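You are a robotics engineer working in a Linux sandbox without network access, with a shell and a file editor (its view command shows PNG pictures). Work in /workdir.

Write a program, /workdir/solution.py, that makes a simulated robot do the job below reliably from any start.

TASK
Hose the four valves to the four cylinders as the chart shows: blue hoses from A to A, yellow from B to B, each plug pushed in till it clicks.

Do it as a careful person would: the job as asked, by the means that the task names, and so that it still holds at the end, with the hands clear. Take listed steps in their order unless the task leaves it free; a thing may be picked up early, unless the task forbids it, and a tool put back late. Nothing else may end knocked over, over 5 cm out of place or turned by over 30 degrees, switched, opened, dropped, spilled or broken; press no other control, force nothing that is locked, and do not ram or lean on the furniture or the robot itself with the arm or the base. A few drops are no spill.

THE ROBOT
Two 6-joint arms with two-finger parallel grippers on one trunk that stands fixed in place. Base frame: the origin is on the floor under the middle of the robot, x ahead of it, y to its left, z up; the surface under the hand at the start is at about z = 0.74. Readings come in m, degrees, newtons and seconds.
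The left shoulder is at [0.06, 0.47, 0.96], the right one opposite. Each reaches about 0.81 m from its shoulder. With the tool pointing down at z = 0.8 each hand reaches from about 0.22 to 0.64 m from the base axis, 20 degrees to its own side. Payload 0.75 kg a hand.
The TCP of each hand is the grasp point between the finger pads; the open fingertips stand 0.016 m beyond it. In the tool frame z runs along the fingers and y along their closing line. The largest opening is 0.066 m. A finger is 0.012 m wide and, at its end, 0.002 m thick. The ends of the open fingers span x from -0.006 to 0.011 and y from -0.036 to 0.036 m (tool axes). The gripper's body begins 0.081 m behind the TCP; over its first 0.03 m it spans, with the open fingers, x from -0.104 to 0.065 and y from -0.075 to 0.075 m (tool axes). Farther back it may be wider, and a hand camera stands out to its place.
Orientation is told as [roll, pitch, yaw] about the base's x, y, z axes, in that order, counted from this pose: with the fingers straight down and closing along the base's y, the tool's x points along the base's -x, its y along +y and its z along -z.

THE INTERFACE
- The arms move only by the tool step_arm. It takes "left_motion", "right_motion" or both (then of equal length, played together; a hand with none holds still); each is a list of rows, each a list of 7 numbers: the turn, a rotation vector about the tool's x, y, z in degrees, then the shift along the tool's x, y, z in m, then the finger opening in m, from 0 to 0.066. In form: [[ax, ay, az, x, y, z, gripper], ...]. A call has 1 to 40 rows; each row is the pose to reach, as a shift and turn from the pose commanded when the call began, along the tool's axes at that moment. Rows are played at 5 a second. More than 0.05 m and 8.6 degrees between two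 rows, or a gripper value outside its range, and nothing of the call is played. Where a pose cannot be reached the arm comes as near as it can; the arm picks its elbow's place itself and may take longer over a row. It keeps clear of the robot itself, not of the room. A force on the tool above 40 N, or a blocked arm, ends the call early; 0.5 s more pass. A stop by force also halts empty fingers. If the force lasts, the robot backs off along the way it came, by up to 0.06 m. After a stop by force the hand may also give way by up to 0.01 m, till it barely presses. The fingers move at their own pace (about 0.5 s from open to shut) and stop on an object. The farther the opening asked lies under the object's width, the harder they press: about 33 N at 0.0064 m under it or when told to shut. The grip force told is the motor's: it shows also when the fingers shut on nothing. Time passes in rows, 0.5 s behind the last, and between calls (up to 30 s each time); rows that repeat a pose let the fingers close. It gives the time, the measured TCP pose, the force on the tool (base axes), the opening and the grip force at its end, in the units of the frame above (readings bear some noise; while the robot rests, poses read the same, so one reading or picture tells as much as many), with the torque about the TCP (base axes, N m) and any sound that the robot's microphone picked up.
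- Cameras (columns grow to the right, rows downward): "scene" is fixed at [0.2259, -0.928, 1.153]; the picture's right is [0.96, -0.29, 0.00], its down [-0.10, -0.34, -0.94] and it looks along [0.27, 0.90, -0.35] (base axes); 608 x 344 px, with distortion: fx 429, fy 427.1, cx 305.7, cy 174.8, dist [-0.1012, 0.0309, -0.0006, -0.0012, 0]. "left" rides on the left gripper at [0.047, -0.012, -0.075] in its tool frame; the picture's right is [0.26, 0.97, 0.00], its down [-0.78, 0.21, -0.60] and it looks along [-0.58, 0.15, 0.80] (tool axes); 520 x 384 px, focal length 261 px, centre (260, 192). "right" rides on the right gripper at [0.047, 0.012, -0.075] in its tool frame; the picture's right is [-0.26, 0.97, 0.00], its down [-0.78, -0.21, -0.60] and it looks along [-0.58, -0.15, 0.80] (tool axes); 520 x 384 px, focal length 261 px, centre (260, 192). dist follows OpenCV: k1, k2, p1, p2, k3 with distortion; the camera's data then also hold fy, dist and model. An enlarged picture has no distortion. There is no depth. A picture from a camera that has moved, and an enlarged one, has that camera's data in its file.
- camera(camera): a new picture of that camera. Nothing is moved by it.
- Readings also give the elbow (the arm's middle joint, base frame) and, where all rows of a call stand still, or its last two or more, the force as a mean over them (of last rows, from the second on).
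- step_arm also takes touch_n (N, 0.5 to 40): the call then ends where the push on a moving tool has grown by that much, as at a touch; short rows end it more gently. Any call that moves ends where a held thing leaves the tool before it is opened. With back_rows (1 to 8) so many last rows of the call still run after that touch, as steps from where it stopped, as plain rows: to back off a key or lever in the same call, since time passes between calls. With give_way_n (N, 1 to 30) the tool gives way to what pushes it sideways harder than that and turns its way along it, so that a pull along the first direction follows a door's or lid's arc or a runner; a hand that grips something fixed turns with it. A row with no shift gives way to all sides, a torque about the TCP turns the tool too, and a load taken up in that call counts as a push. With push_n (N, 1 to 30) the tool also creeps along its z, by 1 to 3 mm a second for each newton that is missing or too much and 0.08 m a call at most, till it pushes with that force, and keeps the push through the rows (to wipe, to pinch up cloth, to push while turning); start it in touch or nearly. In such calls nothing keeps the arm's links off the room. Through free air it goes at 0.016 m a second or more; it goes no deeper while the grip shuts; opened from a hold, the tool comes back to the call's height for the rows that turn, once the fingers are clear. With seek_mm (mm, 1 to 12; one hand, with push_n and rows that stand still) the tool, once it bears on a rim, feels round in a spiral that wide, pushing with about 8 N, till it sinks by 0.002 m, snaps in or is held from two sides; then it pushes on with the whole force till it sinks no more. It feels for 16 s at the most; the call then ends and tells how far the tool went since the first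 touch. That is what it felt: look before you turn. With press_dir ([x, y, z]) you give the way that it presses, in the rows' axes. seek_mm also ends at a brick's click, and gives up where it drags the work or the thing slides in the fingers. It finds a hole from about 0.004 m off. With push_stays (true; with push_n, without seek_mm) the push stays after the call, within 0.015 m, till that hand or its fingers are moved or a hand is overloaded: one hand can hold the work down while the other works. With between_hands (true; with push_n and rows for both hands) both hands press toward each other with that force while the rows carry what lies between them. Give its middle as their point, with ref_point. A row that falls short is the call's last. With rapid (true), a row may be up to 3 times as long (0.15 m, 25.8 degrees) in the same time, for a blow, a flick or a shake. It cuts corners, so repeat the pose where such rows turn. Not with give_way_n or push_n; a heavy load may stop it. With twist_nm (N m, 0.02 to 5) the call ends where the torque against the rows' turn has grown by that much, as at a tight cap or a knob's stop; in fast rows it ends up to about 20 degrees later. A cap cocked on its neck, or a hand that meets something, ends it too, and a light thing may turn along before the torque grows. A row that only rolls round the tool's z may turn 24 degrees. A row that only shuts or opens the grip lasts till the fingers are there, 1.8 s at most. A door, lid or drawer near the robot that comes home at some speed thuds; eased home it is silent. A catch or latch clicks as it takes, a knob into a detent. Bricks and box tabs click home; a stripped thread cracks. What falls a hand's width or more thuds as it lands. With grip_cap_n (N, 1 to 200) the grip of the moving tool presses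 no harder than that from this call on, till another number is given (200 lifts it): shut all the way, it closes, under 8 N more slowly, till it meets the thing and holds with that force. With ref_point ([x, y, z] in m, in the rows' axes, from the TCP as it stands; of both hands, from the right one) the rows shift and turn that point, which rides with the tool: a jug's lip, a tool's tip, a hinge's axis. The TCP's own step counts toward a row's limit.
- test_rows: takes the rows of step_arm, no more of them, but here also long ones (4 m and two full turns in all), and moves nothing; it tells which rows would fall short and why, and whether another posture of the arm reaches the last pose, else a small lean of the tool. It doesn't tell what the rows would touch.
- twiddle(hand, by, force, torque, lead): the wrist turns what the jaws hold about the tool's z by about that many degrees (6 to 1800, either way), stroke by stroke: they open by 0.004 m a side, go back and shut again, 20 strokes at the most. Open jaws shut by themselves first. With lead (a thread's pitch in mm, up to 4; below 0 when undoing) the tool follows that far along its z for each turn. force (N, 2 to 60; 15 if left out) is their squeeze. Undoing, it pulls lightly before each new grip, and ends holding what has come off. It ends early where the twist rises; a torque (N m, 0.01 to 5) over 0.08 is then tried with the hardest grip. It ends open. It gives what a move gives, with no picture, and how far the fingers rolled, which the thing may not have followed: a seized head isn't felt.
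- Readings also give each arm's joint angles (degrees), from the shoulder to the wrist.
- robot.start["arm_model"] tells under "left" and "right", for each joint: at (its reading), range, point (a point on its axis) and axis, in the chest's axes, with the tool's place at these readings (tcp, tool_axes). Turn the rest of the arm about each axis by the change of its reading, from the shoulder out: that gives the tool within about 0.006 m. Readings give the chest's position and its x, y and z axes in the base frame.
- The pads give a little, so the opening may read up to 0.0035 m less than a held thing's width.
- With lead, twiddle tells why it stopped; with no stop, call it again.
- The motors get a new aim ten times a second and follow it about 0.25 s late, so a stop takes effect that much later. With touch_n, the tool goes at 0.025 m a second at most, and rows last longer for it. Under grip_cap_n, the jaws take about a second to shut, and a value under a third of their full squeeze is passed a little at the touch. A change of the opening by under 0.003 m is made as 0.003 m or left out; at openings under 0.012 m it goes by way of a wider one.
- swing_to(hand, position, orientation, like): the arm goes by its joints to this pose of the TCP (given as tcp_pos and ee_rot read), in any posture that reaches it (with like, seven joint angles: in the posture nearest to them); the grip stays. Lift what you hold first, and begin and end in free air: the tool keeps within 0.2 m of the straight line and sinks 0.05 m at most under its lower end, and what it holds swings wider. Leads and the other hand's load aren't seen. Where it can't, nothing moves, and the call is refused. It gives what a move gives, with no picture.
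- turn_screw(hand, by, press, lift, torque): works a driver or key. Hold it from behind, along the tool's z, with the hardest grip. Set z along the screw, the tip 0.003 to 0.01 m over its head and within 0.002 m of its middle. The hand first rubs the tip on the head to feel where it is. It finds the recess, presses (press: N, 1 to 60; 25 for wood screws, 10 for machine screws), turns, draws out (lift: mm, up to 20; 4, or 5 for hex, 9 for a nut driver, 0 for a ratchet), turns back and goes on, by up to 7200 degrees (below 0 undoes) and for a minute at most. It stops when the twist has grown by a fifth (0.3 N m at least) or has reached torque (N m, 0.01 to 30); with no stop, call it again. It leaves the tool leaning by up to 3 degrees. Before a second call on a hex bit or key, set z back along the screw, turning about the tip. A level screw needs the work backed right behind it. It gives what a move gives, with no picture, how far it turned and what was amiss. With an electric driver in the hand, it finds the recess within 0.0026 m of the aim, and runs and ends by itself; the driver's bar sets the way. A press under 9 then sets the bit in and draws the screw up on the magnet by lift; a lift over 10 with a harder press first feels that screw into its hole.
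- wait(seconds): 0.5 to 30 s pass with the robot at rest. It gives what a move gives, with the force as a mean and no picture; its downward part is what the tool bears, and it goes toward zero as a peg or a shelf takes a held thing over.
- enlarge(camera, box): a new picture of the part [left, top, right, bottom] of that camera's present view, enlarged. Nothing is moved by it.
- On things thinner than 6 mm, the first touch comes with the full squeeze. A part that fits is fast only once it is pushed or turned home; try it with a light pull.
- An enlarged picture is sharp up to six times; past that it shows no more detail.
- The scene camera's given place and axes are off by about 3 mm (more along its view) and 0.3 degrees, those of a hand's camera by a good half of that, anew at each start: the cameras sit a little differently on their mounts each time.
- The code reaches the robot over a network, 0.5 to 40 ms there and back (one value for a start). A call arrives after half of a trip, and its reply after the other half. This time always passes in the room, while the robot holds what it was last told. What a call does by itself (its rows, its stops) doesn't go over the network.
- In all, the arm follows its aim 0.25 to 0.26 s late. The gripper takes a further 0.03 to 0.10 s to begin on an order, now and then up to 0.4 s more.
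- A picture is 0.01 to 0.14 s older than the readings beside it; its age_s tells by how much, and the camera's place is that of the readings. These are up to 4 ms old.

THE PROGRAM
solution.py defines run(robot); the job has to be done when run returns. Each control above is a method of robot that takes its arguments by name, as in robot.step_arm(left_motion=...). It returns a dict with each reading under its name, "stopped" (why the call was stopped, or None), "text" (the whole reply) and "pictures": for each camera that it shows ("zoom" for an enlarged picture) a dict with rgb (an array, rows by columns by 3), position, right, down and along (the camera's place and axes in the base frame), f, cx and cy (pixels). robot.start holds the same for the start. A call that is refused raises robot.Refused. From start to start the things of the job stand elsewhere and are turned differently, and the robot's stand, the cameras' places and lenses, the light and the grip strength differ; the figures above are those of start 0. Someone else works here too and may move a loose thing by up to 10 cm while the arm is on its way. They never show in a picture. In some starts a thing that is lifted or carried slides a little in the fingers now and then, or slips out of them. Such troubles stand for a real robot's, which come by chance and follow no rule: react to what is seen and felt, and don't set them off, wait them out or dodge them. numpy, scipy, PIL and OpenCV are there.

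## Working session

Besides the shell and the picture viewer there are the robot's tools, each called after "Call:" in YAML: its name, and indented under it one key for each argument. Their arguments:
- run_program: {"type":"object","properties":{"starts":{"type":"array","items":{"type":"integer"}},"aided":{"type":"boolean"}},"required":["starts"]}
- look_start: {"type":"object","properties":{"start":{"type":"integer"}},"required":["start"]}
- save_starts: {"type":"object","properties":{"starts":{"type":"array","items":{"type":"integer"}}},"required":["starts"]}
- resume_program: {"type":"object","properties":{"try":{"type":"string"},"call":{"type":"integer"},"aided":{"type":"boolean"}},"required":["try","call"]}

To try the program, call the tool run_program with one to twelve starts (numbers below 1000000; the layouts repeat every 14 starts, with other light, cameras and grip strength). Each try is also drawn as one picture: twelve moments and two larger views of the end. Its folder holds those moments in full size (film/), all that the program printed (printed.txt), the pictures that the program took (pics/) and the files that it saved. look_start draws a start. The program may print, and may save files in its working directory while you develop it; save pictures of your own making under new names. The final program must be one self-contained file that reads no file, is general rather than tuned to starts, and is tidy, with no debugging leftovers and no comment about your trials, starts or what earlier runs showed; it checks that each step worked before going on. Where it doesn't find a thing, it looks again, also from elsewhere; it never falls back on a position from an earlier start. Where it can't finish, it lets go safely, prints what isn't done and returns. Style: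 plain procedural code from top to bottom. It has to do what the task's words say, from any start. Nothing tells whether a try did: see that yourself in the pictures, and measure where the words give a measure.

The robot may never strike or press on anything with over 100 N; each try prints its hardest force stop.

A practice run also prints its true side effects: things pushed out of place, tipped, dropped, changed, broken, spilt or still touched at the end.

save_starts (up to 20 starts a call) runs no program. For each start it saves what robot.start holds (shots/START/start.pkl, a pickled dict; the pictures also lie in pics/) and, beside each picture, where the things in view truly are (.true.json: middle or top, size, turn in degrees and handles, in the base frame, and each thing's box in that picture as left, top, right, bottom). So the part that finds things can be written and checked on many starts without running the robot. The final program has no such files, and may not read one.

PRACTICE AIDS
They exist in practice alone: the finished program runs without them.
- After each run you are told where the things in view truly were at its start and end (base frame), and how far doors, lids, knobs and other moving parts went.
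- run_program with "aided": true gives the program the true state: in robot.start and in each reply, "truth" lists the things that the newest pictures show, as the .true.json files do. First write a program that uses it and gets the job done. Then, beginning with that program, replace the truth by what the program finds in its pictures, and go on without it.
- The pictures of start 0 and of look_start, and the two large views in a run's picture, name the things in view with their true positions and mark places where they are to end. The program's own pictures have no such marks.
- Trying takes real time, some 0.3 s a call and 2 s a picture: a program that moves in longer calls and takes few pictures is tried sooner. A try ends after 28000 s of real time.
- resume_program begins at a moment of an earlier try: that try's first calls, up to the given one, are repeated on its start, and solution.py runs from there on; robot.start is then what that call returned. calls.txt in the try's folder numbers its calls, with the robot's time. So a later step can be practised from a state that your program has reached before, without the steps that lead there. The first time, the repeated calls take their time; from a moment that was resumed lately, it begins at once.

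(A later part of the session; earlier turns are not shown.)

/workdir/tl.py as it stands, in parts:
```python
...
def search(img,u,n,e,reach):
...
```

```bash
cd /workdir && cat src/b_plate.py src/c_plug.py
```

```text
# ---------------------------------------------------------------- the plate

# The plate's frame starts on the table under the middle of its near edge. Its parts are in mm.
VALVE_Y, CYLINDER_Y = (72, 24, -24, -72), (120, 40, -40, -120)
VALVE_X, CYLINDER_X = {"A": 92.5, "B": 46.5}, {"A": 166.5, "B": 244.6}
VALVE_TOP, CYLINDER_TOP = 53.0, 54.3
PLATE_LENGTH, PLATE_HALF_WIDTH = 296.4, 162.0
PLATE_MIDDLE = np.array([130, 0, 40]) * MM
SHADES = dict(table=(115, 118, 118), plate=(105, 103, 100), metal=(150, 148, 145), barrel=(150, 148, 145),
              blue=(40, 90, 145), black=(25, 25, 25), white=(200, 198, 190), orange=(215, 175, 135),
              collar=(185, 185, 183), hole=(70, 70, 70), steel=(95, 92, 88))


def plate_parts():
    """Boxes (x0, x1, y0, y1, z0, z1, shade) and upright rounds (x, y, radius, z0, z1, shade)."""
    boxes = [(0, PLATE_LENGTH, -PLATE_HALF_WIDTH, PLATE_HALF_WIDTH, 0, 6, "plate"),
             (31.4, 107, -97.2, 97.2, 6, 14.8, "metal")]
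    rounds, ports = [], []
    for y in VALVE_Y:
        boxes += [(33.5, 105, y - 13.7, y + 13.7, 14.8, 35.7, "blue"),
                  (5.6, 33.5, y - 13.7, y + 13.7, 10.8, 35.7, "black"),
                  (8.3, 28.7, y - 13.3, y + 13.3, 35.7, 35.8, "white")]
        ports += [(x, y, VALVE_TOP) for x in VALVE_X.values()]
    for y in CYLINDER_Y:
        boxes += [(x - 11.8, x + 11.8, y - 14.7, y + 14.7, 6, 35.4, "metal") for x in CYLINDER_X.values()]
        boxes += [(x - 8.2, x + 8.2, y + 18.8, y + 35.2, 6, 6.1, "white") for x in (166.6, 281.1)]
        boxes += [(178.3, 232.8, y - 11.8, y + 11.8, 11, 29.4, "barrel"),
                  (199.5, 221.8, y - 28.2, y + 28.2, 35.3, 35.8, "orange")]
        ports += [(x, y, CYLINDER_TOP) for x in CYLINDER_X.values()]
    for x, y, top in ports:
        rounds += [(x, y, 7.7, 35.5, top - 2.5, "steel"), (x, y, 8.1, top - 2.5, top, "collar"),
                   (x, y, 3.4, top, top + 0.05, "hole")]
    for s in (-1, 1):
        boxes += [(x - 9.2, x + 9.2, s * 116.1 - 9.2, s * 116.1 + 9.2, 6, 6.1, "white") for x in VALVE_X.values()]
        rounds += [(x, s * 147.8, 5.1, 6, 9.4, "black") for x in (13.6, 109.5)]
    return boxes, rounds


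def plate_model():
    """The parts as arrays, with points and tangents along their upper edges."""
    boxes, rounds = plate_parts()
    edges = []
    for x0, x1, y0, y1, _, z, shade in boxes:
        corners = np.array([[x0, y0, z], [x1, y0, z], [x1, y1, z], [x0, y1, z]], float)
        for a, b in zip(corners, np.roll(corners, -1, axis=0)):
            count = max(3, int(np.linalg.norm(b - a) / (12 if shade == "plate" else 4)))
            if shade != "barrel":
                edges += [(point, unit(b - a)) for point in np.linspace(a, b, count + 2)[1:-1]]
    for x, y, radius, _, z, shade in rounds:
        if shade != "steel":
            edges += [([x, y, z] + radius * level(a), level(a + 90)) for a in range(0, 360, 30)]
    names = [part[-1] for part in boxes + rounds] + ["table"]
    return SimpleNamespace(boxes=np.array([b[:6] for b in boxes]) * MM, rounds=np.array([r[:5] for r in rounds]) * MM,
                           names=np.array(names), shades=np.array([SHADES[name] for name in names], float),
                           points=np.array([e[0] for e in edges]) * MM, tangents=np.array([e[1] for e in edges]))


PLATE = plate_model()


def cast(origin, directions):
    """For each ray in the plate's frame: how far it gets, which part it meets, and whether on its top."""
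    d = np.where(np.abs(directions) < 1e-9, 1e-9, directions)
    a, b = ((PLATE.boxes[:, k::2] - origin)[None] / d[:, None] for k in (0, 1))
    low = np.minimum(a, b)
    enter = low.max(2)
    on_box = np.where((enter <= np.maximum(a, b).min(2)) & (enter > 0), enter, np.inf)
    box_top = low[:, :, 2] >= enter
    offset = origin[:2] - PLATE.rounds[:, :2]
    square, cross = (d[:, :2] ** 2).sum(1)[:, None], d[:, :2] @ offset.T
    gap = cross ** 2 - square * ((offset ** 2).sum(1) - PLATE.rounds[:, 2] ** 2)
    root = np.sqrt(np.maximum(gap, 0))
    a, b = ((PLATE.rounds[:, k] - origin[2]) / d[:, 2:] for k in (3, 4))
    enter = np.maximum((-cross - root) / square, np.minimum(a, b))
    leave = np.minimum((-cross + root) / square, np.maximum(a, b))
    on_round = np.where((gap > 0) & (enter <= leave) & (enter > 0), enter, np.inf)
    distance = np.c_[on_box, on_round, np.full(len(d), 1e3)]
    top = np.c_[box_top, np.minimum(a, b) >= enter, np.ones(len(d), bool)]
    ray, part = np.arange(len(d)), distance.argmin(1)
    return distance[ray, part], part, top[ray, part]


def visible_edges(picture, camera):
    """Edge points that should show, with their normals in the picture and the contrast to expect."""
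    shown = np.flatnonzero(inside(picture, project(picture, PLATE.points, camera), 4))
    shown = shown[cast(camera[0], PLATE.points[shown] - camera[0])[0] > 0.995]
    points = PLATE.points[shown]
    pixels = project(picture, points, camera)
    normals = unit(project(picture, points + 1e-4 * PLATE.tangents[shown], camera) - pixels)[:, ::-1] * [1, -1]
    contrast, grey = 0, True
    for side in (1, -1):
        _, part, top = cast(camera[0], rays(picture, pixels + 1.2 * side * normals, camera))
        contrast = contrast + side * np.log(PLATE.shades[part] * np.where(top, 1, 0.65)[:, None] + 15)
        grey = grey & np.isin(PLATE.names[part], ["metal", "barrel", "plate", "table"])
    strong = (np.linalg.norm(contrast, axis=1) > 0.5) & ~grey
    return points[strong], normals[strong], contrast[strong]


def find_edges(image, pixels, normals, contrast, search):
    """How far along each normal the expected edge lies, and how clear it is."""
    steps = np.arange(-search - 2, search + 2.01, 0.5)
    strip = sample(image, pixels[:, None] + steps[None, :, None] * normals[:, None])
    steps, size, rows = steps[2:-2], np.linalg.norm(contrast, axis=1), np.arange(len(pixels))
    change = np.log(strip[:, 4:] + 15) - np.log(strip[:, :-4] + 15)
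    score = np.einsum("ijk,ik->ij", change, contrast / size[:, None])
    score -= 0.5 * np.sqrt(np.maximum((change ** 2).sum(2) - score ** 2, 0))
    peaks = (score >= np.roll(score, 1, 1)) & (score >= np.roll(score, -1, 1))
    best = (np.minimum(score, 0.45 * size[:, None]) * (1 - 0.5 * (steps / search) ** 2) * peaks).argmax(1)
    clear = np.clip((score[rows, best] / size - 0.08) / 0.2, 0, 1)
    slope = np.einsum("ijk,ik->ij", strip[:, 4:] - strip[:, :-4], contrast)
    best = np.where(np.abs(np.arange(len(steps)) - best[:, None]) <= 2, slope, -np.inf).argmax(1)
    best = np.clip(best, 1, len(steps) - 2)
    return steps[best] + 0.5 * peak_offset(*(slope[rows, best + k] for k in (-1, 0, 1))), clear


def track_plate(picture, camera, searches=(10, 7, 5, 3, 2, 2)):
    """Refines a camera's pose in the plate's frame; also gives how many edge points fit, and their share."""
    def nudged(x):
        R = rot(np.degrees(x[3:]))
        return pivot + R @ (camera[0] - pivot) + x[:3], R @ camera[1]

    image, total = smooth(picture.rgb, 0.7), np.zeros(6)
    for search in searches:
        points, normals, contrast = visible_edges(picture, camera)
        if len(points) < 60:
            return camera, 0, 0
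        pixels, pivot = project(picture, points, camera), points.mean(0)
        offsets, clear = find_edges(image, pixels, normals, contrast, search)
        goals = pixels + normals * offsets[:, None]
        stiffness = np.diag(np.repeat([search / 0.01, search / 0.08], 3) ** 2)
        for spread in (0.6, 0.6, 0.3, 0.3):
            pixels = project(picture, points, camera)
            miss = ((goals - pixels) * normals).sum(1)
            J = np.stack([((project(picture, points, nudged(x)) - pixels) * normals).sum(1) / 1e-4
                          for x in 1e-4 * np.eye(6)], 1)
            weights = clear / (1 + (miss / (search * spread)) ** 2) ** 2
            x = np.linalg.solve(J.T @ (J * weights[:, None]) + stiffness, J.T @ (weights * miss) - stiffness @ total)
            total += x
            camera = nudged(x)
    fitting = (clear * (np.abs(miss) < 1)).sum()
    return camera, fitting, fitting / len(points)


def spot_plate(picture):
    """A rough pose of the plate, from the blue valves and the orange tags."""
    cell = 0.004
    xs, ys = np.arange(0.1, 0.9, cell), np.arange(-0.45, 0.45, cell)
    pixels = project(picture, np.stack(np.meshgrid(xs, ys, [TABLE + 0.035], indexing="ij"), -1)[:, :, 0])
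    seen = inside(picture, pixels)
    flat = sample(smooth(np.log(picture.rgb + 15.0), 0.8), pixels)
    hue = flat[..., 2] - flat[..., 0]
    hue -= np.median(hue[seen]) if seen.any() else 0
    maps = dict(blue=np.clip((hue - 0.3) / 0.2, 0, 1), orange=np.clip((-hue - 0.12) / 0.1, 0, 1) * (hue > -0.7))
    grid = np.stack(np.meshgrid(*[np.arange(-48, 49) * cell] * 2, indexing="ij"), -1)
    best = (-np.inf,)
    for yaw in range(-30, 31, 2):
        x, y = np.moveaxis(grid @ rot_z(yaw)[:2, :2] + PLATE_MIDDLE[:2], -1, 0)
        score = 0
        for name, found in maps.items():
            mask = smooth(sum((x > b[0]) & (x < b[1]) & (y > b[2]) & (y < b[3])
                              for b in PLATE.boxes[PLATE.names[:len(PLATE.boxes)] == name]), 1)
            score = score + cv2.filter2D(np.float32(found * seen), -1, mask - 0.8 * smooth(mask, 4),
                                         borderType=cv2.BORDER_CONSTANT)
        i, j = np.unravel_index(score.argmax(), score.shape)
        if score[i, j] > best[0]:
            best = score[i, j], np.array([xs[i], ys[j], TABLE]) - PLATE_MIDDLE[0] * level(yaw), rot_z(yaw)
    return best[1:]


def on_plate(x, y, z):
    return job.plate[0] + job.plate[1] @ np.array([x, y, z]) * MM


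def note_plate(hand, picture, rough=False):
    """Measures the plate in a hand's picture and keeps that for the calibration; False if it doesn't show."""
    guesses = [job.plate] if job.plate else []
    if rough:
        origin, axes = spot_plate(picture)
        pitch = VALVE_Y[0] - VALVE_Y[1]
        guesses += [(origin + axes @ [x * MM, y * MM, 0], axes)
                    for x, y in ((0, 0), (10, 0), (-10, 0), (0, 10), (0, -10), (0, pitch), (0, -pitch))]
    place, look = picture.camera
    camera, fitting, share = max((track_plate(picture, (axes.T @ (place - origin), axes.T @ look))
                                  for origin, axes in guesses), key=lambda result: result[1])
    if share < 0.6: dbg('  plate', hand, int(fitting), round(share, 2))  #DEV
    if fitting < 200 or share < 0.42:
        return False
    job.views.append((hand, picture.q, camera))
    return True


def calibrate():
    """Fits both arms' errors and the plate's pose to all views of the plate; gives the misses in mm."""
    spread = np.r_[500, 500, 1, 0.1, 0.1, 30, np.tile(np.repeat([3, 3, 2, 0.3, 1.5, 0.2], 3), 2)]
    noise = np.repeat([0.3, 0.06], 3)

    def unpack(x):
        return (x[:3] * MM + [0.3, 0, TABLE], rot(x[3:6])), dict(zip(HANDS, x[6:].reshape(2, -1)))

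    def misses(x):
        (origin, axes), errors = unpack(x)
        rows = []
        for hand, q, (seen_place, seen_look) in job.views:
            place, look = camera_pose(hand, q, errors[hand])
            R = look @ seen_look.T
            shift = place + R @ (PLATE_MIDDLE - seen_place) - origin - axes @ PLATE_MIDDLE
            rows.append(np.r_[shift / MM, np.degrees(cv2.Rodrigues(axes.T @ R)[0][:, 0])])
        return np.array(rows)

    x, weights = np.zeros(len(spread)), np.ones((len(job.views), 1))
    for _ in range(3):
        x = least_squares(lambda x: np.r_[(weights * misses(x) / noise).ravel(), x / spread], x, method="lm",
                          x_scale=np.minimum(spread, 3), ftol=1e-4).x
        weights = 1 / np.sqrt(1 + (misses(x) / noise / 3) ** 2).max(1, keepdims=True)
    job.plate, errors = unpack(x)
    for hand in HANDS:
        job.arm[hand].errors = errors[hand]
    if len(job.views) >= 14: dbg('  calibrated', np.round(x[:6], 2), np.round(np.linalg.norm(misses(x)[:, :3], axis=1), 1))  #DEV
    return np.linalg.norm(misses(x)[:, :3], axis=1)


# ---------------------------------------------------------------- plugs in pictures

# A plug is given by the middle of its coloured sleeve and its axis, which points to the steel stem.
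SLEEVE_RADIUS, SLEEVE_HALF, STEM_END = np.array([6.4, 11, 22]) * MM
HOLE_RADIUS = 3.5 * MM
SLEEVE_SIDE, COLOUR_EDGE, STEEL = range(3)
# Flanks as (from, to, radius there, radius there, points, kind); in mm along the axis.
FLANKS = ((-9, 9, 6.4, 6.4, 10, SLEEVE_SIDE), (14, 20, 3, 3, 5, STEEL), (-13.5, -18, 4.03, 3.19, 4, STEEL))


def tint(rgb, colour):
    r, g, b = np.moveaxis(rgb, -1, 0)
    return b - r if colour == "blue" else np.minimum(r, 1.25 * g) - b


def colour_map(picture, colour):
    """For each pixel, from 0 to 1, how surely it has a hose's colour."""
    rgb = smooth(picture.rgb, 0.7)
    washed_out = np.clip((rgb[..., 1] - 215) / 35, 0, 1)
    return np.clip((tint(rgb, colour) / (rgb.max(2) + 20) * (1 + washed_out) - 0.3) / 0.2, 0, 1)


def in_fingers(points, width):
    """Which points, in the tool frame, lie inside the fingers."""
    x, y, back = points[..., 0], np.abs(points[..., 1]) - width / 2, 16.5 * MM - points[..., 2]
    return (back > 0) & (y > -0.5 * MM) & (y < 3 * MM + 0.43 * back) & (np.abs(x - 2.5 * MM) < 5.5 * MM + 0.25 * back)


def outline(eye, centre, axis):
    """Points, tangents, outward directions and kinds along a plug's outline as seen from the eye."""
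    height = (eye - centre) @ axis
    distance = np.linalg.norm(eye - centre - axis * height)
    front = unit(eye - centre - axis * height)
    across = np.cross(axis, front)
    rows = []
    for start, end, first, last, count, kind in FLANKS:
        for station, radius in zip(np.linspace(start, end, count) * MM, np.linspace(first, last, count) * MM):
            k = min(radius / distance, 1)
            rows += [(centre + station * axis + radius * (side * np.sqrt(1 - k * k) * across + k * front),
                      axis, side * across, kind) for side in (-1, 1)]
    rim, ends, middle = np.linspace(-66, 66, 12), np.r_[-75:-45:10, 55:85:10], np.linspace(-40, 40, 6)
    arcs = [(10.7, 6.43, rim, 1, COLOUR_EDGE)] if height < SLEEVE_HALF else [(11, 6.1, 180 + ends, 1, COLOUR_EDGE)]
    if height > -SLEEVE_HALF:
        arcs += [(-11, 6.1, rim, -1, COLOUR_EDGE)]
    else:
        arcs += [(-11, 6.1, 180 + ends, -1, COLOUR_EDGE), (-11, 4.5, middle, -1, COLOUR_EDGE)]
    arcs += [(-19, 3, middle * 0.6, 1, COLOUR_EDGE) if height > -19 * MM else (-19, 2, middle, 1, COLOUR_EDGE),
             (22, 2.2, middle + 180 * (height > STEM_END), 1, STEEL)]
    for station, radius, angles, facing, kind in arcs:
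        rows += [(centre + station * MM * axis + radius * MM * (np.sin(a) * across + np.cos(a) * front),
                  np.cos(a) * across - np.sin(a) * front, facing * axis, kind) for a in np.radians(angles)]
    return [np.array(column) for column in zip(*rows)]


def plug_edges(picture, layers, centre, axis, search, holder):
    """Outline points of a plug with the edges that the picture shows near them."""
    eye = picture.camera[0]
    points, tangents, outwards, kinds = outline(eye, centre, axis)
    per_metre = picture.f / np.linalg.norm(centre - eye)
    trust = np.array([0.3, 0.4, 0.25 if search < 1.1 * MM else 0.01])
    search = max(2, search * per_metre)
    pixels = project(picture, points)
    normals = unit(project(picture, points + 1e-5 * tangents) - pixels)[:, ::-1] * [1, -1]
    normals *= np.sign(((project(picture, points + 1e-5 * outwards) - pixels) * normals).sum(1))[:, None]
    steps = np.arange(-search - 1.5, search + 1.6, 0.5)
    strip = sample(layers, pixels[:, None] + steps[None, :, None] * normals[:, None])
    drop, steps, rows = strip[:, :-4] - strip[:, 4:], steps[2:-2], np.arange(len(points))
    steel = (kinds == STEEL)[:, None]
    slope = np.where(steel, np.abs(drop[..., 1]), drop[..., 0])
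    score = np.where(steel, slope / (strip[..., 1].max(1, keepdims=True) + 20), drop[..., 2])
    best = (score * (1 - 0.5 * (steps / search) ** 2)).argmax(1)
    weights = np.clip((score[rows, best] - 0.03) / 0.1, 0, 1) * trust[kinds]
    best = np.where(np.abs(np.arange(len(steps)) - best[:, None]) <= 2, slope, -np.inf).argmax(1)
    best = np.clip(best, 1, len(steps) - 2)
    offsets = steps[best] + 0.5 * peak_offset(*(slope[rows, best + k] for k in (-1, 0, 1)))
    shown = inside(picture, pixels, 2)
    if holder:
        p, R = holder
        sight = points[:, None] + unit(eye - points)[:, None] * np.linspace(0, 0.02, 11)[:, None]
        shown &= ~in_fingers((sight - p) @ R, 2 * SLEEVE_RADIUS).any(1)
    return SimpleNamespace(picture=picture, points=points[shown], normals=normals[shown], kinds=kinds[shown],
                           goals=(pixels + normals * offsets[:, None])[shown], weights=weights[shown],
                           search=search, noise=max(0.5, 0.1 * MM * per_metre), per_metre=per_metre)


def fit_plug(pictures, colour, centre, axis, prior, holder=None, searches=(2, 1.4, 1, 0.7, 0.5)):
    """Fits a plug to its outline in pictures. prior(centre, axis) gives further misses, in spreads.

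    Also gives the share of the outline that fits."""
    def moved(x):
        R = rot(x[3:5] @ hinges)
        return centre + x[:3] * MM, R @ axis, R

    def misses(x):
        c, a, R = moved(x)
        girth = 0.12 * MM * x[5]  # the sleeve has facets, so its width changes as it rolls
        return np.concatenate([(((project(e.picture, c + (e.points - centre) @ R.T) - e.goals) * e.normals).sum(1)
                                + girth * e.per_metre * (e.kinds == SLEEVE_SIDE)) / e.noise for e in edges]
                              + [prior(c, a), x[5:]])

    blurred = [smooth(picture.rgb, 0.8) for picture in pictures]
    layers = [np.dstack([tint(rgb, colour), rgb.mean(2), tint(rgb, colour) / (rgb.max(2) + 20)]) for rgb in blurred]
    for search in searches:
        edges = [plug_edges(picture, layer, centre, axis, search * MM, holder)
                 for picture, layer in zip(pictures, layers)]
        clear = np.concatenate([e.weights for e in edges])
        width = np.concatenate([np.full(len(e.points), e.search / e.noise) for e in edges])
        hinges, x = np.linalg.svd(axis[None])[2][1:], np.zeros(6)
        for spread in (0.7, 0.7, 0.4, 0.4):
            miss = misses(x)
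            J = np.stack([(misses(x + d) - miss) / 1e-3 for d in 1e-3 * np.eye(6)], 1)
            weights = np.ones(len(miss))
            weights[:len(clear)] = clear / (1 + (miss[:len(clear)] / (width * spread)) ** 2) ** 2
            x -= np.linalg.solve(J.T @ (J * weights[:, None]) + 1e-4 * np.eye(6), J.T @ (weights * miss))
        centre, axis, _ = moved(x)
    fitting = (np.abs(miss[:len(clear)]) < 2.5) & (clear > 0.03)
    job.edges = edges  #DEV
    return centre, axis, fitting.sum() / max(len(fitting), 20)


def fit_hole(picture, port):
    """Where the hole of a port lies near its expected place, and the share of its rim that shows.

    The hole's floor is shiny, so it may look darker or brighter than the collar."""
    image = np.log(smooth(picture.rgb, 1).mean(2) + 15)
    radial = np.array([level(a) for a in range(0, 360, 10)])
    per_mm = picture.f * MM / np.linalg.norm(port - picture.camera[0])
    rim, collar = (project(picture, port + radius * radial) for radius in (HOLE_RADIUS, 1.5 * HOLE_RADIUS))
    normals = unit(np.roll(rim, 1, 0) - np.roll(rim, -1, 0))[:, ::-1] * [1, -1]

    def contrast(pixels):
        return np.abs(sample(image, pixels + 0.2 * per_mm * normals) - sample(image, pixels - 0.2 * per_mm * normals))

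    shifts = np.array(list(itertools.product(np.arange(-2.4, 2.5, 0.15), repeat=2)))[:, None] * per_mm
    on_rim, on_collar = (np.tanh(contrast(ring + shifts) / 0.06).mean(1) for ring in (rim, collar))
    shift = shifts[(on_rim - 0.5 * on_collar).argmax(), 0]
    steps = np.linspace(-0.5, 0.5, 41) * per_mm
    strength = contrast(rim + shift + steps[:, None, None] * normals)
    peaks = np.maximum(strength - 0.7 * strength.max(0), 1e-9)
    offsets, A = steps @ peaks / peaks.sum(0), np.c_[normals, np.ones(len(rim))]
    clear = np.clip(strength.max(0) / 0.03 - 0.7, 0, 1) * inside(picture, rim + shift, 3)
    found = least_squares(lambda x: np.r_[clear * (A @ x - offsets), 0.1 * x], np.zeros(3), loss="cauchy",
                          f_scale=0.1 * per_mm)
    sight = unit(rays(picture, (project(picture, port) + shift + found.x[:2])[None])[0])
    share = np.mean((clear > 0.5) & (np.abs(found.fun[:-3]) < 0.16 * per_mm))
    return picture.camera[0] + sight * ((port - picture.camera[0]) @ sight), share


def silhouette(picture, centre, axis, start, end, radius):
    across = unit(np.cross(axis, centre - picture.camera[0]))
    a = np.arange(16)[:, None] * np.pi / 8
    ring = radius * (np.cos(a) * across + np.sin(a) * np.cross(axis, across))
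    ends = np.r_[centre + start * axis + ring, centre + end * axis + ring]
    return cv2.convexHull(project(picture, ends).astype(np.float32))[:, 0]


def spot_plug(picture, colour, centre, axis, radius, turns=(0,), scales=(1,)):
    """The best match of a plug's silhouette within a radius of where it is expected: score, centre, axis."""
    eye, look = picture.camera
    depth = (centre - eye) @ look[:, 2]
    shrink = min(1, depth / picture.f / MM)
    found = cv2.resize(colour_map(picture, colour), None, fx=shrink, fy=shrink, interpolation=cv2.INTER_AREA)
    expected = project(picture, centre)
    pixels = (np.dstack(np.meshgrid(*map(np.arange, found.shape[::-1]))) + 0.5) / shrink
    off = np.linalg.norm(pixels - expected, axis=2) * depth / (radius * picture.f)
    best = (-np.inf, centre, axis)
    for scale, angle in itertools.product(scales, turns):
        c, a, half = eye + (centre - eye) * scale, rot(unit(centre - eye) * angle) @ axis, int(45 / min(scale, 1))
        masks = []
        for part in np.array([(-11, 11, 6.5), (-13.5, 13.5, 9), (-20, 20, 3), (-28, -22, 2)]) * MM:
            masks.append(np.zeros((2 * half + 1,) * 2, np.uint8))
            corners = (silhouette(picture, c, a, *part) - expected) * shrink + half
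            cv2.fillConvexPoly(masks[-1], np.int32(corners * 16), 255, cv2.LINE_AA, 4)
        sleeve, halo, steel, hose = np.float32(masks)
        parts = sleeve, np.maximum(halo - sleeve, 0), np.maximum(steel - sleeve, 0), hose
        template = sum(weight * part / max(part.sum(), 255) for weight, part in zip((1, -0.7, -0.3, 0.15), parts))
        score = cv2.filter2D(found, -1, template, borderType=cv2.BORDER_CONSTANT)
        score = np.where(off < 1, score - 0.1 * off ** 2, -9)
        at = np.unravel_index(score.argmax(), score.shape)
        if score[at] > best[0]:
            best = score[at], eye + rays(picture, pixels[at][None])[0] * depth * scale, a
    return best


def lying(centre, axis):
    """The prior for a plug that lies on the table."""
    return np.array([(centre[2] - on_plate(0, 0, 0)[2] - SLEEVE_RADIUS) / (0.7 * MM), axis[2] / 0.03])


def tail_lead(picture, found, centre, axis):
    """How much more the hose's colour runs on behind a plug than in front of it."""
    along, across = np.meshgrid(np.arange(22, 42) * MM, np.arange(-2, 3) * MM)
    sideways = unit(np.cross(axis, centre - picture.camera[0]))
    behind, ahead = (sample(found, project(picture, centre + way * along[..., None] * axis
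                                           + across[..., None] * sideways)).max(0).mean() for way in (-1, 1))
    return behind - ahead


def clutter(picture, found, centre, axis, room):
    """How much hose lies within `room` of a lying plug, where the fingers would come down."""
    along, across = np.meshgrid(np.arange(-room, room - 13 * MM, MM), np.arange(0.01, room + MM / 2, MM))
    return np.mean([sample(found, project(picture, centre + along[..., None] * axis
                                          + side * across[..., None] * np.cross(UP, axis))) for side in (-1, 1)])


def plugs_on_table(picture, colour):
    xs, ys = np.arange(0.1, 0.95, MM), np.arange(-0.7, 0.7, MM)
    ground = np.stack(np.meshgrid(xs, ys, [on_plate(0, 0, 0)[2] + SLEEVE_RADIUS], indexing="ij"), -1)[:, :, 0]
    pixels, local = project(picture, ground), (ground - job.plate[0]) @ job.plate[1] / MM
    free = (np.abs(local[..., 1]) > PLATE_HALF_WIDTH - 25) | (local[..., 0] < 0) | (local[..., 0] > PLATE_LENGTH)
    found = colour_map(picture, colour)
    thick = cv2.blur(sample(found, pixels) * inside(picture, pixels) * free, (9, 9))
    _, _, stats, middles = cv2.connectedComponentsWithStats(np.uint8(thick > 0.85))
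    plugs = []
    for j, i in np.rint(middles[1:][stats[1:, 4] >= 15]).astype(int):
        score, centre, axis = spot_plug(picture, colour, ground[i, j], level(0), 0.008, range(0, 180, 15))
        sight = centre - picture.camera[0]
        centre, axis, _ = fit_plug([picture], colour, centre, unit(axis - sight * axis[2] / sight[2]), lying)
        lead = tail_lead(picture, found, centre, axis)
        centre, axis, share = fit_plug([picture], colour, centre, axis if lead > 0 else -axis, lying)
        dbg('  plug', np.round(centre, 3), round(azimuth_of(axis)), round(score, 2), round(share, 2), round(lead, 2))  #DEV
        if score > 0.5 and share > 0.5 and abs(lead) > 0.15:
            by_plate = abs(local[i, j, 1]) < PLATE_HALF_WIDTH + 18 and 0 < local[i, j, 0] < PLATE_LENGTH
            doubt = (clutter(picture, found, centre, axis, 0.022) + 0.1 * by_plate
                     + 0.2 * max(0, 0.7 - abs(lead)) + max(0, 0.72 - share))
            plugs.append(SimpleNamespace(centre=centre, axis=axis, doubt=doubt, picture=picture))
    return plugs
```

```bash
cd /workdir && cat src/g_chart.py src/h_run.py; cat mk.sh tail.py dev_tail.py; cat sim.py; cat st.py
```

```text
# ---------------------------------------------------------------- the chart

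# Places on the chart are in hundredths of a line's length, from the left end of the top line.
LINE_ENDS = np.array([(x, 36 * row + y) for row in range(4) for y in (0, 15.6) for x in (0, 100)], float)
NAME_COLUMNS = {"valve": (-68, -10), "cylinder": (108, 176)}
# The name labels on the plate, in mm: x and y of their middles, and half the height and width of their print.
LABELS = {"valve": (18.5, VALVE_Y, 9, 12.3), "cylinder": (210.6, CYLINDER_Y, 9.5, 26.5)}
LABEL_HEIGHT = 35.8


def bars(picture, colour):
    """The two ends of each straight bar of this colour in a picture."""
    _, parts = cv2.connectedComponents(np.uint8(colour_map(picture, colour) > 0.4))
    found = []
    for k in np.flatnonzero(np.bincount(parts.ravel())[1:] > 60) + 1:
        points = np.argwhere(parts == k)[:, ::-1] + 0.5
        axes = np.linalg.eigh(np.cov(points.T))[1]
        width, length = np.sqrt(12) * (points @ axes).std(0)
        if length > 6 * width and len(points) > 0.75 * width * length:
            found.append(points.mean(0) + np.outer([-0.5, 0.5], length * axes[:, 1]))
    return found


def find_chart(picture):
    """The homography from the chart to a picture, found by its four pairs of lines; or None."""
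    pairs, yellows = [], bars(picture, "yellow")
    for blue in bars(picture, "blue") if yellows else []:
        yellow = min(yellows, key=lambda bar: np.linalg.norm(bar.mean(0) - blue.mean(0)))
        down = yellow.mean(0) - blue.mean(0)
        blue, yellow = (bar if np.linalg.det([bar[1] - bar[0], down]) > 0 else bar[::-1] for bar in (blue, yellow))
        if np.linalg.norm(yellow - blue, axis=1).max() < 0.45 * np.linalg.norm(blue[1] - blue[0]):
            pairs.append(np.r_[blue, yellow])
    for rows in itertools.permutations(pairs, 4):
        ends = np.concatenate(rows)
        H, _ = cv2.findHomography(ends, LINE_ENDS)
        if H is not None and np.abs(cv2.perspectiveTransform(ends[None], H) - LINE_ENDS).max() < 5:
            return np.linalg.inv(H)
    return None


def label_print(picture, kind, k):
    """The name on a valve or cylinder, upright and cut to size; None if no print shows."""
    x, ys, height, width = LABELS[kind]
    right, down = np.meshgrid(np.arange(-width, width, 0.2), np.arange(-height, height, 0.2))
    points = np.dstack([x - down, ys[k] - right, np.full(down.shape, LABEL_HEIGHT)]) * MM @ job.plate[1].T
    grey = sample(smooth(picture.rgb, 0.7).mean(2), project(picture, job.plate[0] + points))
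    paper, ink = np.percentile(grey, (85, 5))
    _, parts, stats, middles = cv2.connectedComponentsWithStats(np.uint8(grey < (paper + ink) / 2))
    central = np.all(np.abs(middles[:, ::-1] / grey.shape - 0.5) < [0.25, 0.44], axis=1)
    letters = np.isin(parts, np.flatnonzero(central & (stats[:, 4] > 200))) & (parts > 0)
    if not letters.any():
        return None
    left, top, width, height = cv2.boundingRect(np.uint8(letters))
    return np.pad(np.float32(~letters[top:top + height, left:left + width]), height // 6, constant_values=1)


def likeness(name, field):
    """How well a name, at the size that suits it best, matches some place in a field of the chart."""
    best = -1
    for height, stretch in itertools.product(np.arange(24, 50, 1.5), (0.9, 0.95, 1, 1.05, 1.1)):
        size = int(height * stretch * name.shape[1] / name.shape[0]), int(height)
        if size[0] <= field.shape[1]:
            template = smooth(cv2.resize(name, size, interpolation=cv2.INTER_AREA), 1.2)
            best = max(best, cv2.matchTemplate(field, template, cv2.TM_CCOEFF_NORMED).max())
    return best


def match_column(picture, H, kind, names):
    """Which valve or cylinder each row of the chart names; None if that isn't clear."""
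    if H is None or any(name is None for name in names):
        return None
    grey, grid = smooth(picture.rgb, 0.5).mean(2), np.meshgrid(np.arange(*NAME_COLUMNS[kind], 0.5), np.arange(-8, 24, 0.5))
    fields = [sample(grey, cv2.perspectiveTransform(np.dstack(grid) + [0, top], H)) for top in LINE_ENDS[::4, 1]]
    scores = np.array([[likeness(name, field) for name in names] for field in fields])
    chosen, ranked = scores.argmax(1), np.sort(scores)
    dbg('chart', kind, chosen, ranked[:, -1].round(2), (ranked[:, -1] - ranked[:, -2]).round(2))  #DEV
    clear = len(set(chosen)) == 4 and ranked[:, -1].min() > 0.7 and (ranked[:, -1] - ranked[:, -2]).min() > 0.03
    return chosen.tolist() if clear else None


def read_labels(look):
    """The names on the valves and cylinders; each look is from another place."""
    names = {kind: [None] * 4 for kind in LABELS}
    for hand in HANDS:
        for kind, (x, ys, _, _) in LABELS.items():
            for k in np.flatnonzero(np.sign(ys) == SIDE[hand]):
                label = on_plate(x, ys[k], LABEL_HEIGHT)
                views = viewpoints(hand, label, look + 1)
                if views:
                    look_from(hand, views[-1])
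                    names[kind][k] = label_print(close_up(hand, label, 0.035), kind, k)
        travel({hand: [parked(hand)]})
    return names


def chart_pictures():
    """Pictures of what stands behind the plate, from one camera after the other."""
    behind = on_plate(PLATE_LENGTH + 135, 0, 120)
    for radius in (0.24, 0.36):
        yield scene_close_up(behind, radius)
    for hand in HANDS:
        R = slanted(-UP, level(-35 * SIDE[hand]), 25)
        for pixel in ((0, 30), (-50, 30), (50, 30)):
            look_from(hand, near(hand, aimed(hand, R, behind, 0.56, pixel), R))
            yield close_up(hand, behind, 0.25)
        travel({hand: [parked(hand)]})


def read_chart():
    """The pairs of ports that the chart joins."""
    columns = dict.fromkeys(LABELS)
    for look in range(3):
        names = read_labels(look)
        for picture in chart_pictures():
            H = find_chart(picture)
            for kind in LABELS:
                columns[kind] = columns[kind] or match_column(picture, H, kind, names[kind])
            if all(columns.values()):
                travel({hand: [parked(hand)] for hand in HANDS})
                return [(("valve", valve, letter), ("cylinder", cylinder, letter))
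                        for valve, cylinder in zip(columns["valve"], columns["cylinder"]) for letter in COLOURS]
    raise Setback("the chart can't be read")


# ---------------------------------------------------------------- from start to end

def insist(step):
    """Runs a step with empty hands, and again after a setback."""
    for _ in range(2):
        try:
            return step()
        except Setback as trouble:
            setback(trouble)  #DEV
            recover([(hand, None, None) for hand in HANDS])
    return step()


def check_ports():
    """Looks over the laid hoses; a port in which no plug shows, but the open hole, is seated no longer."""
    middle, unseen, empty = on_plate(*PLATE_MIDDLE / MM), set(job.seated), set()
    ring = np.array([level(a) + UP for a in range(0, 360, 30)]) * 4 * MM
    for hand in HANDS:
        for q in viewpoints(hand, middle, 3, higher=0.14):
            if unseen:
                look_from(hand, q)
                picture = close_up(hand, middle, 0.2)
                found = {letter: colour_map(picture, colour) for letter, colour in COLOURS.items()}
                dbg('check', hand, [round(float(sample(found[port[2]], project(picture, port_place(port) + ring[None])).mean()), 2) for port in PORTS])  #DEV
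                log('check', hand, picture, None, None, None)  #DEV
                for port in list(unseen):
                    place = port_place(port)
                    if sample(found[port[2]], project(picture, place + ring[None])).mean() > 0.4:
                        unseen.remove(port)
                    elif fit_hole(close_up(hand, place, 0.02), place)[1] > 0.7:
                        empty.add(port)
                        dbg('EMPTY', port)  #DEV
        travel({hand: [parked(hand)]})
    job.seated -= unseen & empty


def set_down(ends):
    """Lowers a hose that can't be laid, lets go of it and parks the hands."""
    tethered = any(port in job.seated | job.standing for _, port, _ in ends)
    for hand in HANDS:
        try:
            if holds(hand) and holds(OTHER[hand]):
                hang_from(hand)
            if holds(hand):
                spot = on_plate(135, -150 * SIDE[hand], 110) if tethered else on_plate(135, 90 * SIDE[hand], 20)
                travel({hand: [raised(hand, 0.97), beside(hand, spot + 0.12 * UP), beside(hand, spot)]}, step=0.02)
        except Setback as trouble:
            print(f"The {hand} hand can't lower its plug: {trouble}.")
        job.arm[hand].plug = None
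        recover([(hand, None, None)])


def still_open(links):
    return [link for link in links if not job.seated.issuperset(link)]


def lay_hoses(links):
    for _ in range(3):
        for ends in plan(still_open(links)):
            save('state_%d.pkl' % job.robot.n); dbg('HOSE', ends)  #DEV
            if not connect(ends):
                set_down(ends)
                raise Setback("a hose can't be plugged in")
        insist(check_ports)
        if not still_open(links):
            return
    raise Setback("a plug doesn't stay in its port")


def run(robot):
    begin(robot)
    links = []
    try:
        insist(find_plate)
        links = insist(read_chart)
        lay_hoses(links)
        print("Done: all eight hoses are plugged in as the chart shows.")
    except Setback as trouble:
        recover([(hand, None, None) for hand in HANDS])
        print(f"Stopped: {trouble}.")
        missing = [f"{COLOURS[letter]} hose from valve {valve + 1} to cylinder {cylinder + 1} (counted from the left)"
                   for (_, valve, letter), (_, cylinder, _) in still_open(links)]
        print("Not done:", "; ".join(missing) if links else "all hoses")
#!/bin/bash
# usage: mk.sh tail.py  -> solution.py ; also lib.py (no tail)
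cat src/[a-w]_*.py > lib.py
cat lib.py dev_tail.py $1 > solution.py
cat >> lib.py <<'EOT'
def dbg(*a): pass
def note(*a): pass
def log(*a): pass
def extra(): pass
EOT
_run=run
def run(robot):
    job.scene={k:v for k,v in robot.start['pictures']['scene'].items() if k!='rgb'}
    try: _run(Spy(robot))
    finally:
        peek(on_plate(140,0,90),0.14); dump(); print('seated',len(job.seated),SETBACKS[:10],len(SETBACKS))


import pickle, time, os
np.set_printoptions(precision=4, suppress=True, linewidth=160)
LOG=[]; NOTES=[]; SETBACKS=[]
class Spy:
    def __init__(s,r,n=0): s.r=r; s.n=n; s.start=r.start; s.Refused=r.Refused
    def __getattr__(s,name):
        def f(**k):
            s.n+=1
            return getattr(s.r,name)(**k)
        return f
def dbg(*a):
    with open('dev.log','a') as f: print(getattr(job.robot,'n',0),job.reply['time_s'],*a,file=f)
def describe(hand):
    if job.arm[hand].plug is None: return 'slant 0',np.zeros(3)
    centre, axis = job.arm[hand].plug
    slant = np.degrees(np.arctan2(axis[0], axis[2]))
    return 'slant %.0f'%slant, ((centre - held_at(slant)[0]) @ rot_y(slant) / MM).round(1)
def save(name):
    pickle.dump({k: v for k, v in vars(job).items() if k not in ('robot', 'reply', 'edges')}, open(name, 'wb'))
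def restore(robot):
    import base64
    vars(job).update(pickle.loads(base64.b64decode(STATE))); job.robot=Spy(robot,STATE_N); job.reply=robot.start
    for h in HANDS:
        if not hasattr(job.arm[h],'lens'): job.arm[h].lens=SimpleNamespace(f=260.9,centre=np.array([260.,192.]),size=np.array([520,384]))
def log(kind,hand,picture,colour,c,a):
    P=SimpleNamespace(**{k:v for k,v in vars(picture).items() if k!='rgb'}); P.sum=int(picture.rgb.sum())
    LOG.append(dict(kind=kind,hand=hand,picture=P,colour=colour,c=c,a=a,pose=pose(hand),t=job.reply['time_s'],plate=job.plate,plug=job.arm[hand].plug,opening=opening(hand)))
def peek(P,half):
    pic=job.scene; d=np.asarray(P)-pic['position']; z=d@pic['along']; u=np.array([pic['cx']+pic['f']*(d@pic['right'])/z,pic['cy']+pic['f']*(d@pic['down'])/z]); s=half*pic['f']/z
    try: job.robot.enlarge(camera='scene',box=[int(b) for b in (max(0,u[0]-s*1.77),max(0,u[1]-s),min(608,u[0]+s*1.77),min(344,u[1]+s))])
    except Exception as e: print('peek',e)
    P=SimpleNamespace(n=job.robot.n); LOG.append(dict(kind='peek',picture=P,t=job.reply['time_s']))
def peek_all(): peek(on_plate(130,0,130),0.22)
def note(kind,*a):
    r=job.reply
    NOTES.append((kind,r['time_s'],a,{h:(joints(h),r[h+'_force'],r[h+'_moment'],r[h+'_opening'],r[h+'_finger_force']) for h in HANDS},r.get('heard'),job.robot.n))
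def dump(): pickle.dump(NOTES,open('notes.pkl','wb')); pickle.dump(LOG,open('log.pkl','wb'))
def extra():
    x=[l for l in job.reply['text'].split('\n') if not l.startswith(('time_s','left_','right_','chest','left joints allow','right joints allow','stops so far','heard: snap'))]
    if x: dbg('TEXT',x)

def arm_balls(hand, q):
    """Middles and radii of balls that cover a gripper, its wrist and its forearm."""
    balls = np.array([(2, 0, 0, 20), (2, 0, -45, 38), (52, -14 * SIDE[hand], -86, 24), (-82, 0, -119, 34),
                      (-45, 0, -115, 28), (0, 0, -150, 40)] + [(0, y, -105, 34) for y in (-50, 0, 50)]) * MM
    p, R = true_pose(hand, q)
    elbow = shoulder(hand) + rot_z(-SIDE[hand] * q[0]) @ rot_y(q[1]) @ UPPER_ARM
    return (np.r_[p + balls[:, :3] @ R.T, np.linspace(p - HAND_LENGTH * R[:, 2], elbow, 7)],
            np.r_[balls[:, 3], np.full(7, 0.042)])


def arms_gap(postures):
    (a, a_radii), (b, b_radii) = (arm_balls(hand, postures[hand]) for hand in HANDS)
    return (np.linalg.norm(a[:, None] - b, axis=2) - a_radii[:, None] - b_radii).min()


def check_gap(paths,first):
    n=max(len(p) for p in paths.values()); g=1
    for k in range(first,min(first+40,n),2):
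        g=min(g,arms_gap({h:(paths[h][min(k,len(paths[h])-1)] if h in paths else job.arm[h].command) for h in HANDS}))
    if g<0.035: dbg('GAP',round(g*1000))
def setback(s):
    dbg('SETBACK',s); t=str(s); SETBACKS.append((round(job.reply['time_s']),t[t.find(':')+1:][:28]))
    if len(SETBACKS)<12: peek_all()
from lib import *
import pickle
np.set_printoptions(precision=4,suppress=True,linewidth=160)
def offline(s=0,plate=None):
    class R: pass
    r=R(); r.start=pickle.load(open(f'/workdir/shots/{s}/start.pkl','rb')); begin(r)
    if plate is not None: job.plate=(np.array([*plate,TABLE]),np.eye(3))
LAY=[(.355,-.05),(.255,-.05),(.305,0),(.305,-.1),(.255,-.1),(.355,0),(.305,0),(.255,-.05),(.305,-.05),(.255,.05),(.255,.05),(.255,.05),(.355,-.1),(.305,-.05)]
from PIL import Image
def draw_fit(e,c,a,size=300,half=0.028):
    pic=e.picture; u0=project(pic,c); s=size/2/(half*pic.f/np.linalg.norm(c-pic.camera[0]))
    A=np.array([[s,0,size/2-s*(u0[0]-.5)],[0,s,size/2-s*(u0[1]-.5)]]); im=cv2.warpAffine(pic.rgb,A,(size,size),flags=cv2.INTER_CUBIC)
    im=np.uint8(255*(im/255.)**0.7)
    for u in project(pic,outline(pic.camera[0],c,a)[0]): cv2.circle(im,np.int32((u-u0)*s+size/2),1,(255,0,0),-1)
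    for u,w in zip(e.goals,e.weights):
        if w>0.03: cv2.circle(im,np.int32((u-u0)*s+size/2),1,(0,255,0),-1)
    return im
def sheet(ims,cols,out='/workdir/m.png'):
    h=max(i.shape[0] for i in ims); w=max(i.shape[1] for i in ims); W=np.zeros((h*((len(ims)+cols-1)//cols),w*cols,3),np.uint8)
    for k,i in enumerate(ims): W[k//cols*h:k//cols*h+i.shape[0],k%cols*w:k%cols*w+i.shape[1]]=i
    Image.fromarray(W).save(out)
def scatter(series,title='',size=(420,330),lines=()):
    X=np.concatenate([s[0] for s in series]); Y=np.concatenate([s[1] for s in series]); im=np.full((size[1],size[0],3),255,np.uint8)
    x0,x1,y0,y1=X.min(),X.max(),Y.min(),Y.max(); dx=(x1-x0)*.06+1e-9; dy=(y1-y0)*.06+1e-9
    f=lambda x,y:(int((x-x0+dx)/(x1-x0+2*dx)*size[0]),int(size[1]-(y-y0+dy)/(y1-y0+2*dy)*size[1]))
    cv2.line(im,f(x0,0),f(x1,0),(190,190,190)); cv2.line(im,f(0,y0),f(0,y1),(190,190,190))
    for a,b in lines: cv2.line(im,f(x0,a*x0+b),f(x1,a*x1+b),(0,0,0))
    for k,s in enumerate(series):
        for x,y in zip(s[0],s[1]): cv2.circle(im,f(x,y),2,[(220,0,0),(0,0,220),(0,150,0),(200,120,0),(150,0,150),(0,150,150)][k%6],-1)
    cv2.putText(im,f'{title} x {x0:.2f}..{x1:.2f} y {y0:.2f}..{y1:.2f}',(4,14),0,.45,(0,0,0),1); cv2.rectangle(im,(0,0),(size[0]-1,size[1]-1),(0,0,0))
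    return im
import sys,glob,re
# one line per plug: port, hand, grip depth, tries, pushes (force:depth), seat height
for d in sorted(sum((glob.glob(f'runs/{a}*') for a in sys.argv[1:]),[])):
    print(d[5:]); cur=None
    for l in open(d+'/dev.log'):
        w=l.split(); k=w[2] if len(w)>2 else ''
        A=[list(map(float,x.replace(',',' ').split())) for x in re.findall(r'\[([-\d\s.,e]+)\]',l)]
        if k=='plug_in':
            if cur: print(cur)
            m=re.search(r"plug_in (\w)\w+ \('(\w)\w+', (\d), '(\w)'\) ([\d.e+-]+) (\S+) \('slant (\d+)",l); cur=f" {w[0]:>4} {m[1]} {m[2]}{m[3]}{m[4]} az{m[6]:>4} s{m[7]} d{A[0][0]:+.1f} "
        elif k=='hole' and float(w[3])<0.7: cur+=f'H{w[3]} '
        elif k=='try': cur+=f't({A[2][0]:.1f},{A[2][2]:.1f}) '
        elif k=='push': cur+=f"{w[3]}:{A[0][2]:.1f}{'*' if 'snap' in l else ''} "
        elif k=='SEAT': cur+=f'=> {A[0][2]:.1f} | '
    if cur: print(cur)
```

```bash
cd /workdir && cat > sl.py <<'EOF'
import glob,re,sys,numpy as np,collections
D=collections.defaultdict(list)
for d in sorted(sum((glob.glob(f'runs/{a}*') for a in sys.argv[1:]),[])):
    ends=None
    for l in open(d+'/dev.log'):
        w=l.split()
        if len(w)>2 and w[2]=='HOSE': ends=eval(l.split('HOSE')[1])
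        if len(w)>2 and w[2]=='plug_in':
            m=re.search(r"plug_in (\w+) (\(.*?\)) ([\d.e+-]+) (\S+) \('slant (\d+)",l)
            for k,(h,p,s) in enumerate(ends):
                if h==m[1] and int(m[5])>0: D[k,s].append((int(m[5])-s,float(m[3])))
        if 'ILL HELD' in l: print(d[5:],l.strip()[:150],ends)
for k,v in D.items():
    v=np.array(v); print(k,len(v),np.percentile(v[:,0],[0,5,25,50,75,95,100]),np.percentile(v[:,1],[50,90,99,100]).round())
EOF
python3 sl.py 029 032; grep -h "plan cost" runs/029*/dev.log runs/032*/dev.log | awk '{printf "%s ",$NF}'; ls runs | tail -14
```

```text
029_start82 403 609.3 ILL HELD ['left'] [('slant 45', array([ 6.9,  0.3, -1.7]))] (('left', ('valve', 3, 'B'), 48), ('right', ('cylinder', 2, 'B'), 48))
032_start89 132 202.9 ILL HELD ['right'] [('slant 46', array([ 6.8, -0.2, -1.2]))] (('left', ('valve', 2, 'A'), 48), ('right', ('cylinder', 3, 'A'), 48))
032_start96 123 178.4 ILL HELD ['left'] [('slant 46', array([-0.6, -0.9, -1.5]))] (('right', ('cylinder', 2, 'A'), 48), ('left', ('valve', 3, 'A'), 48))
032_start96 142 212.0 ILL HELD ['left'] [('slant 48', array([ 4.2, -0.4,  1. ]))] (('right', ('cylinder', 2, 'A'), 48), ('left', ('valve', 3, 'A'), 48))
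032_start96 165 247.6 ILL HELD ['left'] [('slant 47', array([ 3.6, -0.7, -1.4]))] (('right', ('cylinder', 2, 'A'), 48), ('left', ('valve', 3, 'A'), 48))
032_start96 224 332.7 ILL HELD ['left'] [('slant 49', array([ 6.1, -0.8,  0. ]))] (('right', ('cylinder', 2, 'A'), 48), ('left', ('valve', 3, 'A'), 48))
(0, 48) 186 [-7. -2. -1.  0.  1.  1. 13.] [1. 2. 6. 8.]
(1, 48) 187 [-4. -2. -2. -1.  0.  1. 11.] [ 1.  2. 34. 43.]
12 21 13 18 15 12 11 24 13 15 53 12 17 16 14 17 17 15 12 11 16 14 51 12 030_start70
031_start70
032_start101
032_start80
032_start81
032_start85
032_start87
032_start88
032_start89
032_start90
032_start94
032_start95
032_start96
032_start97
```

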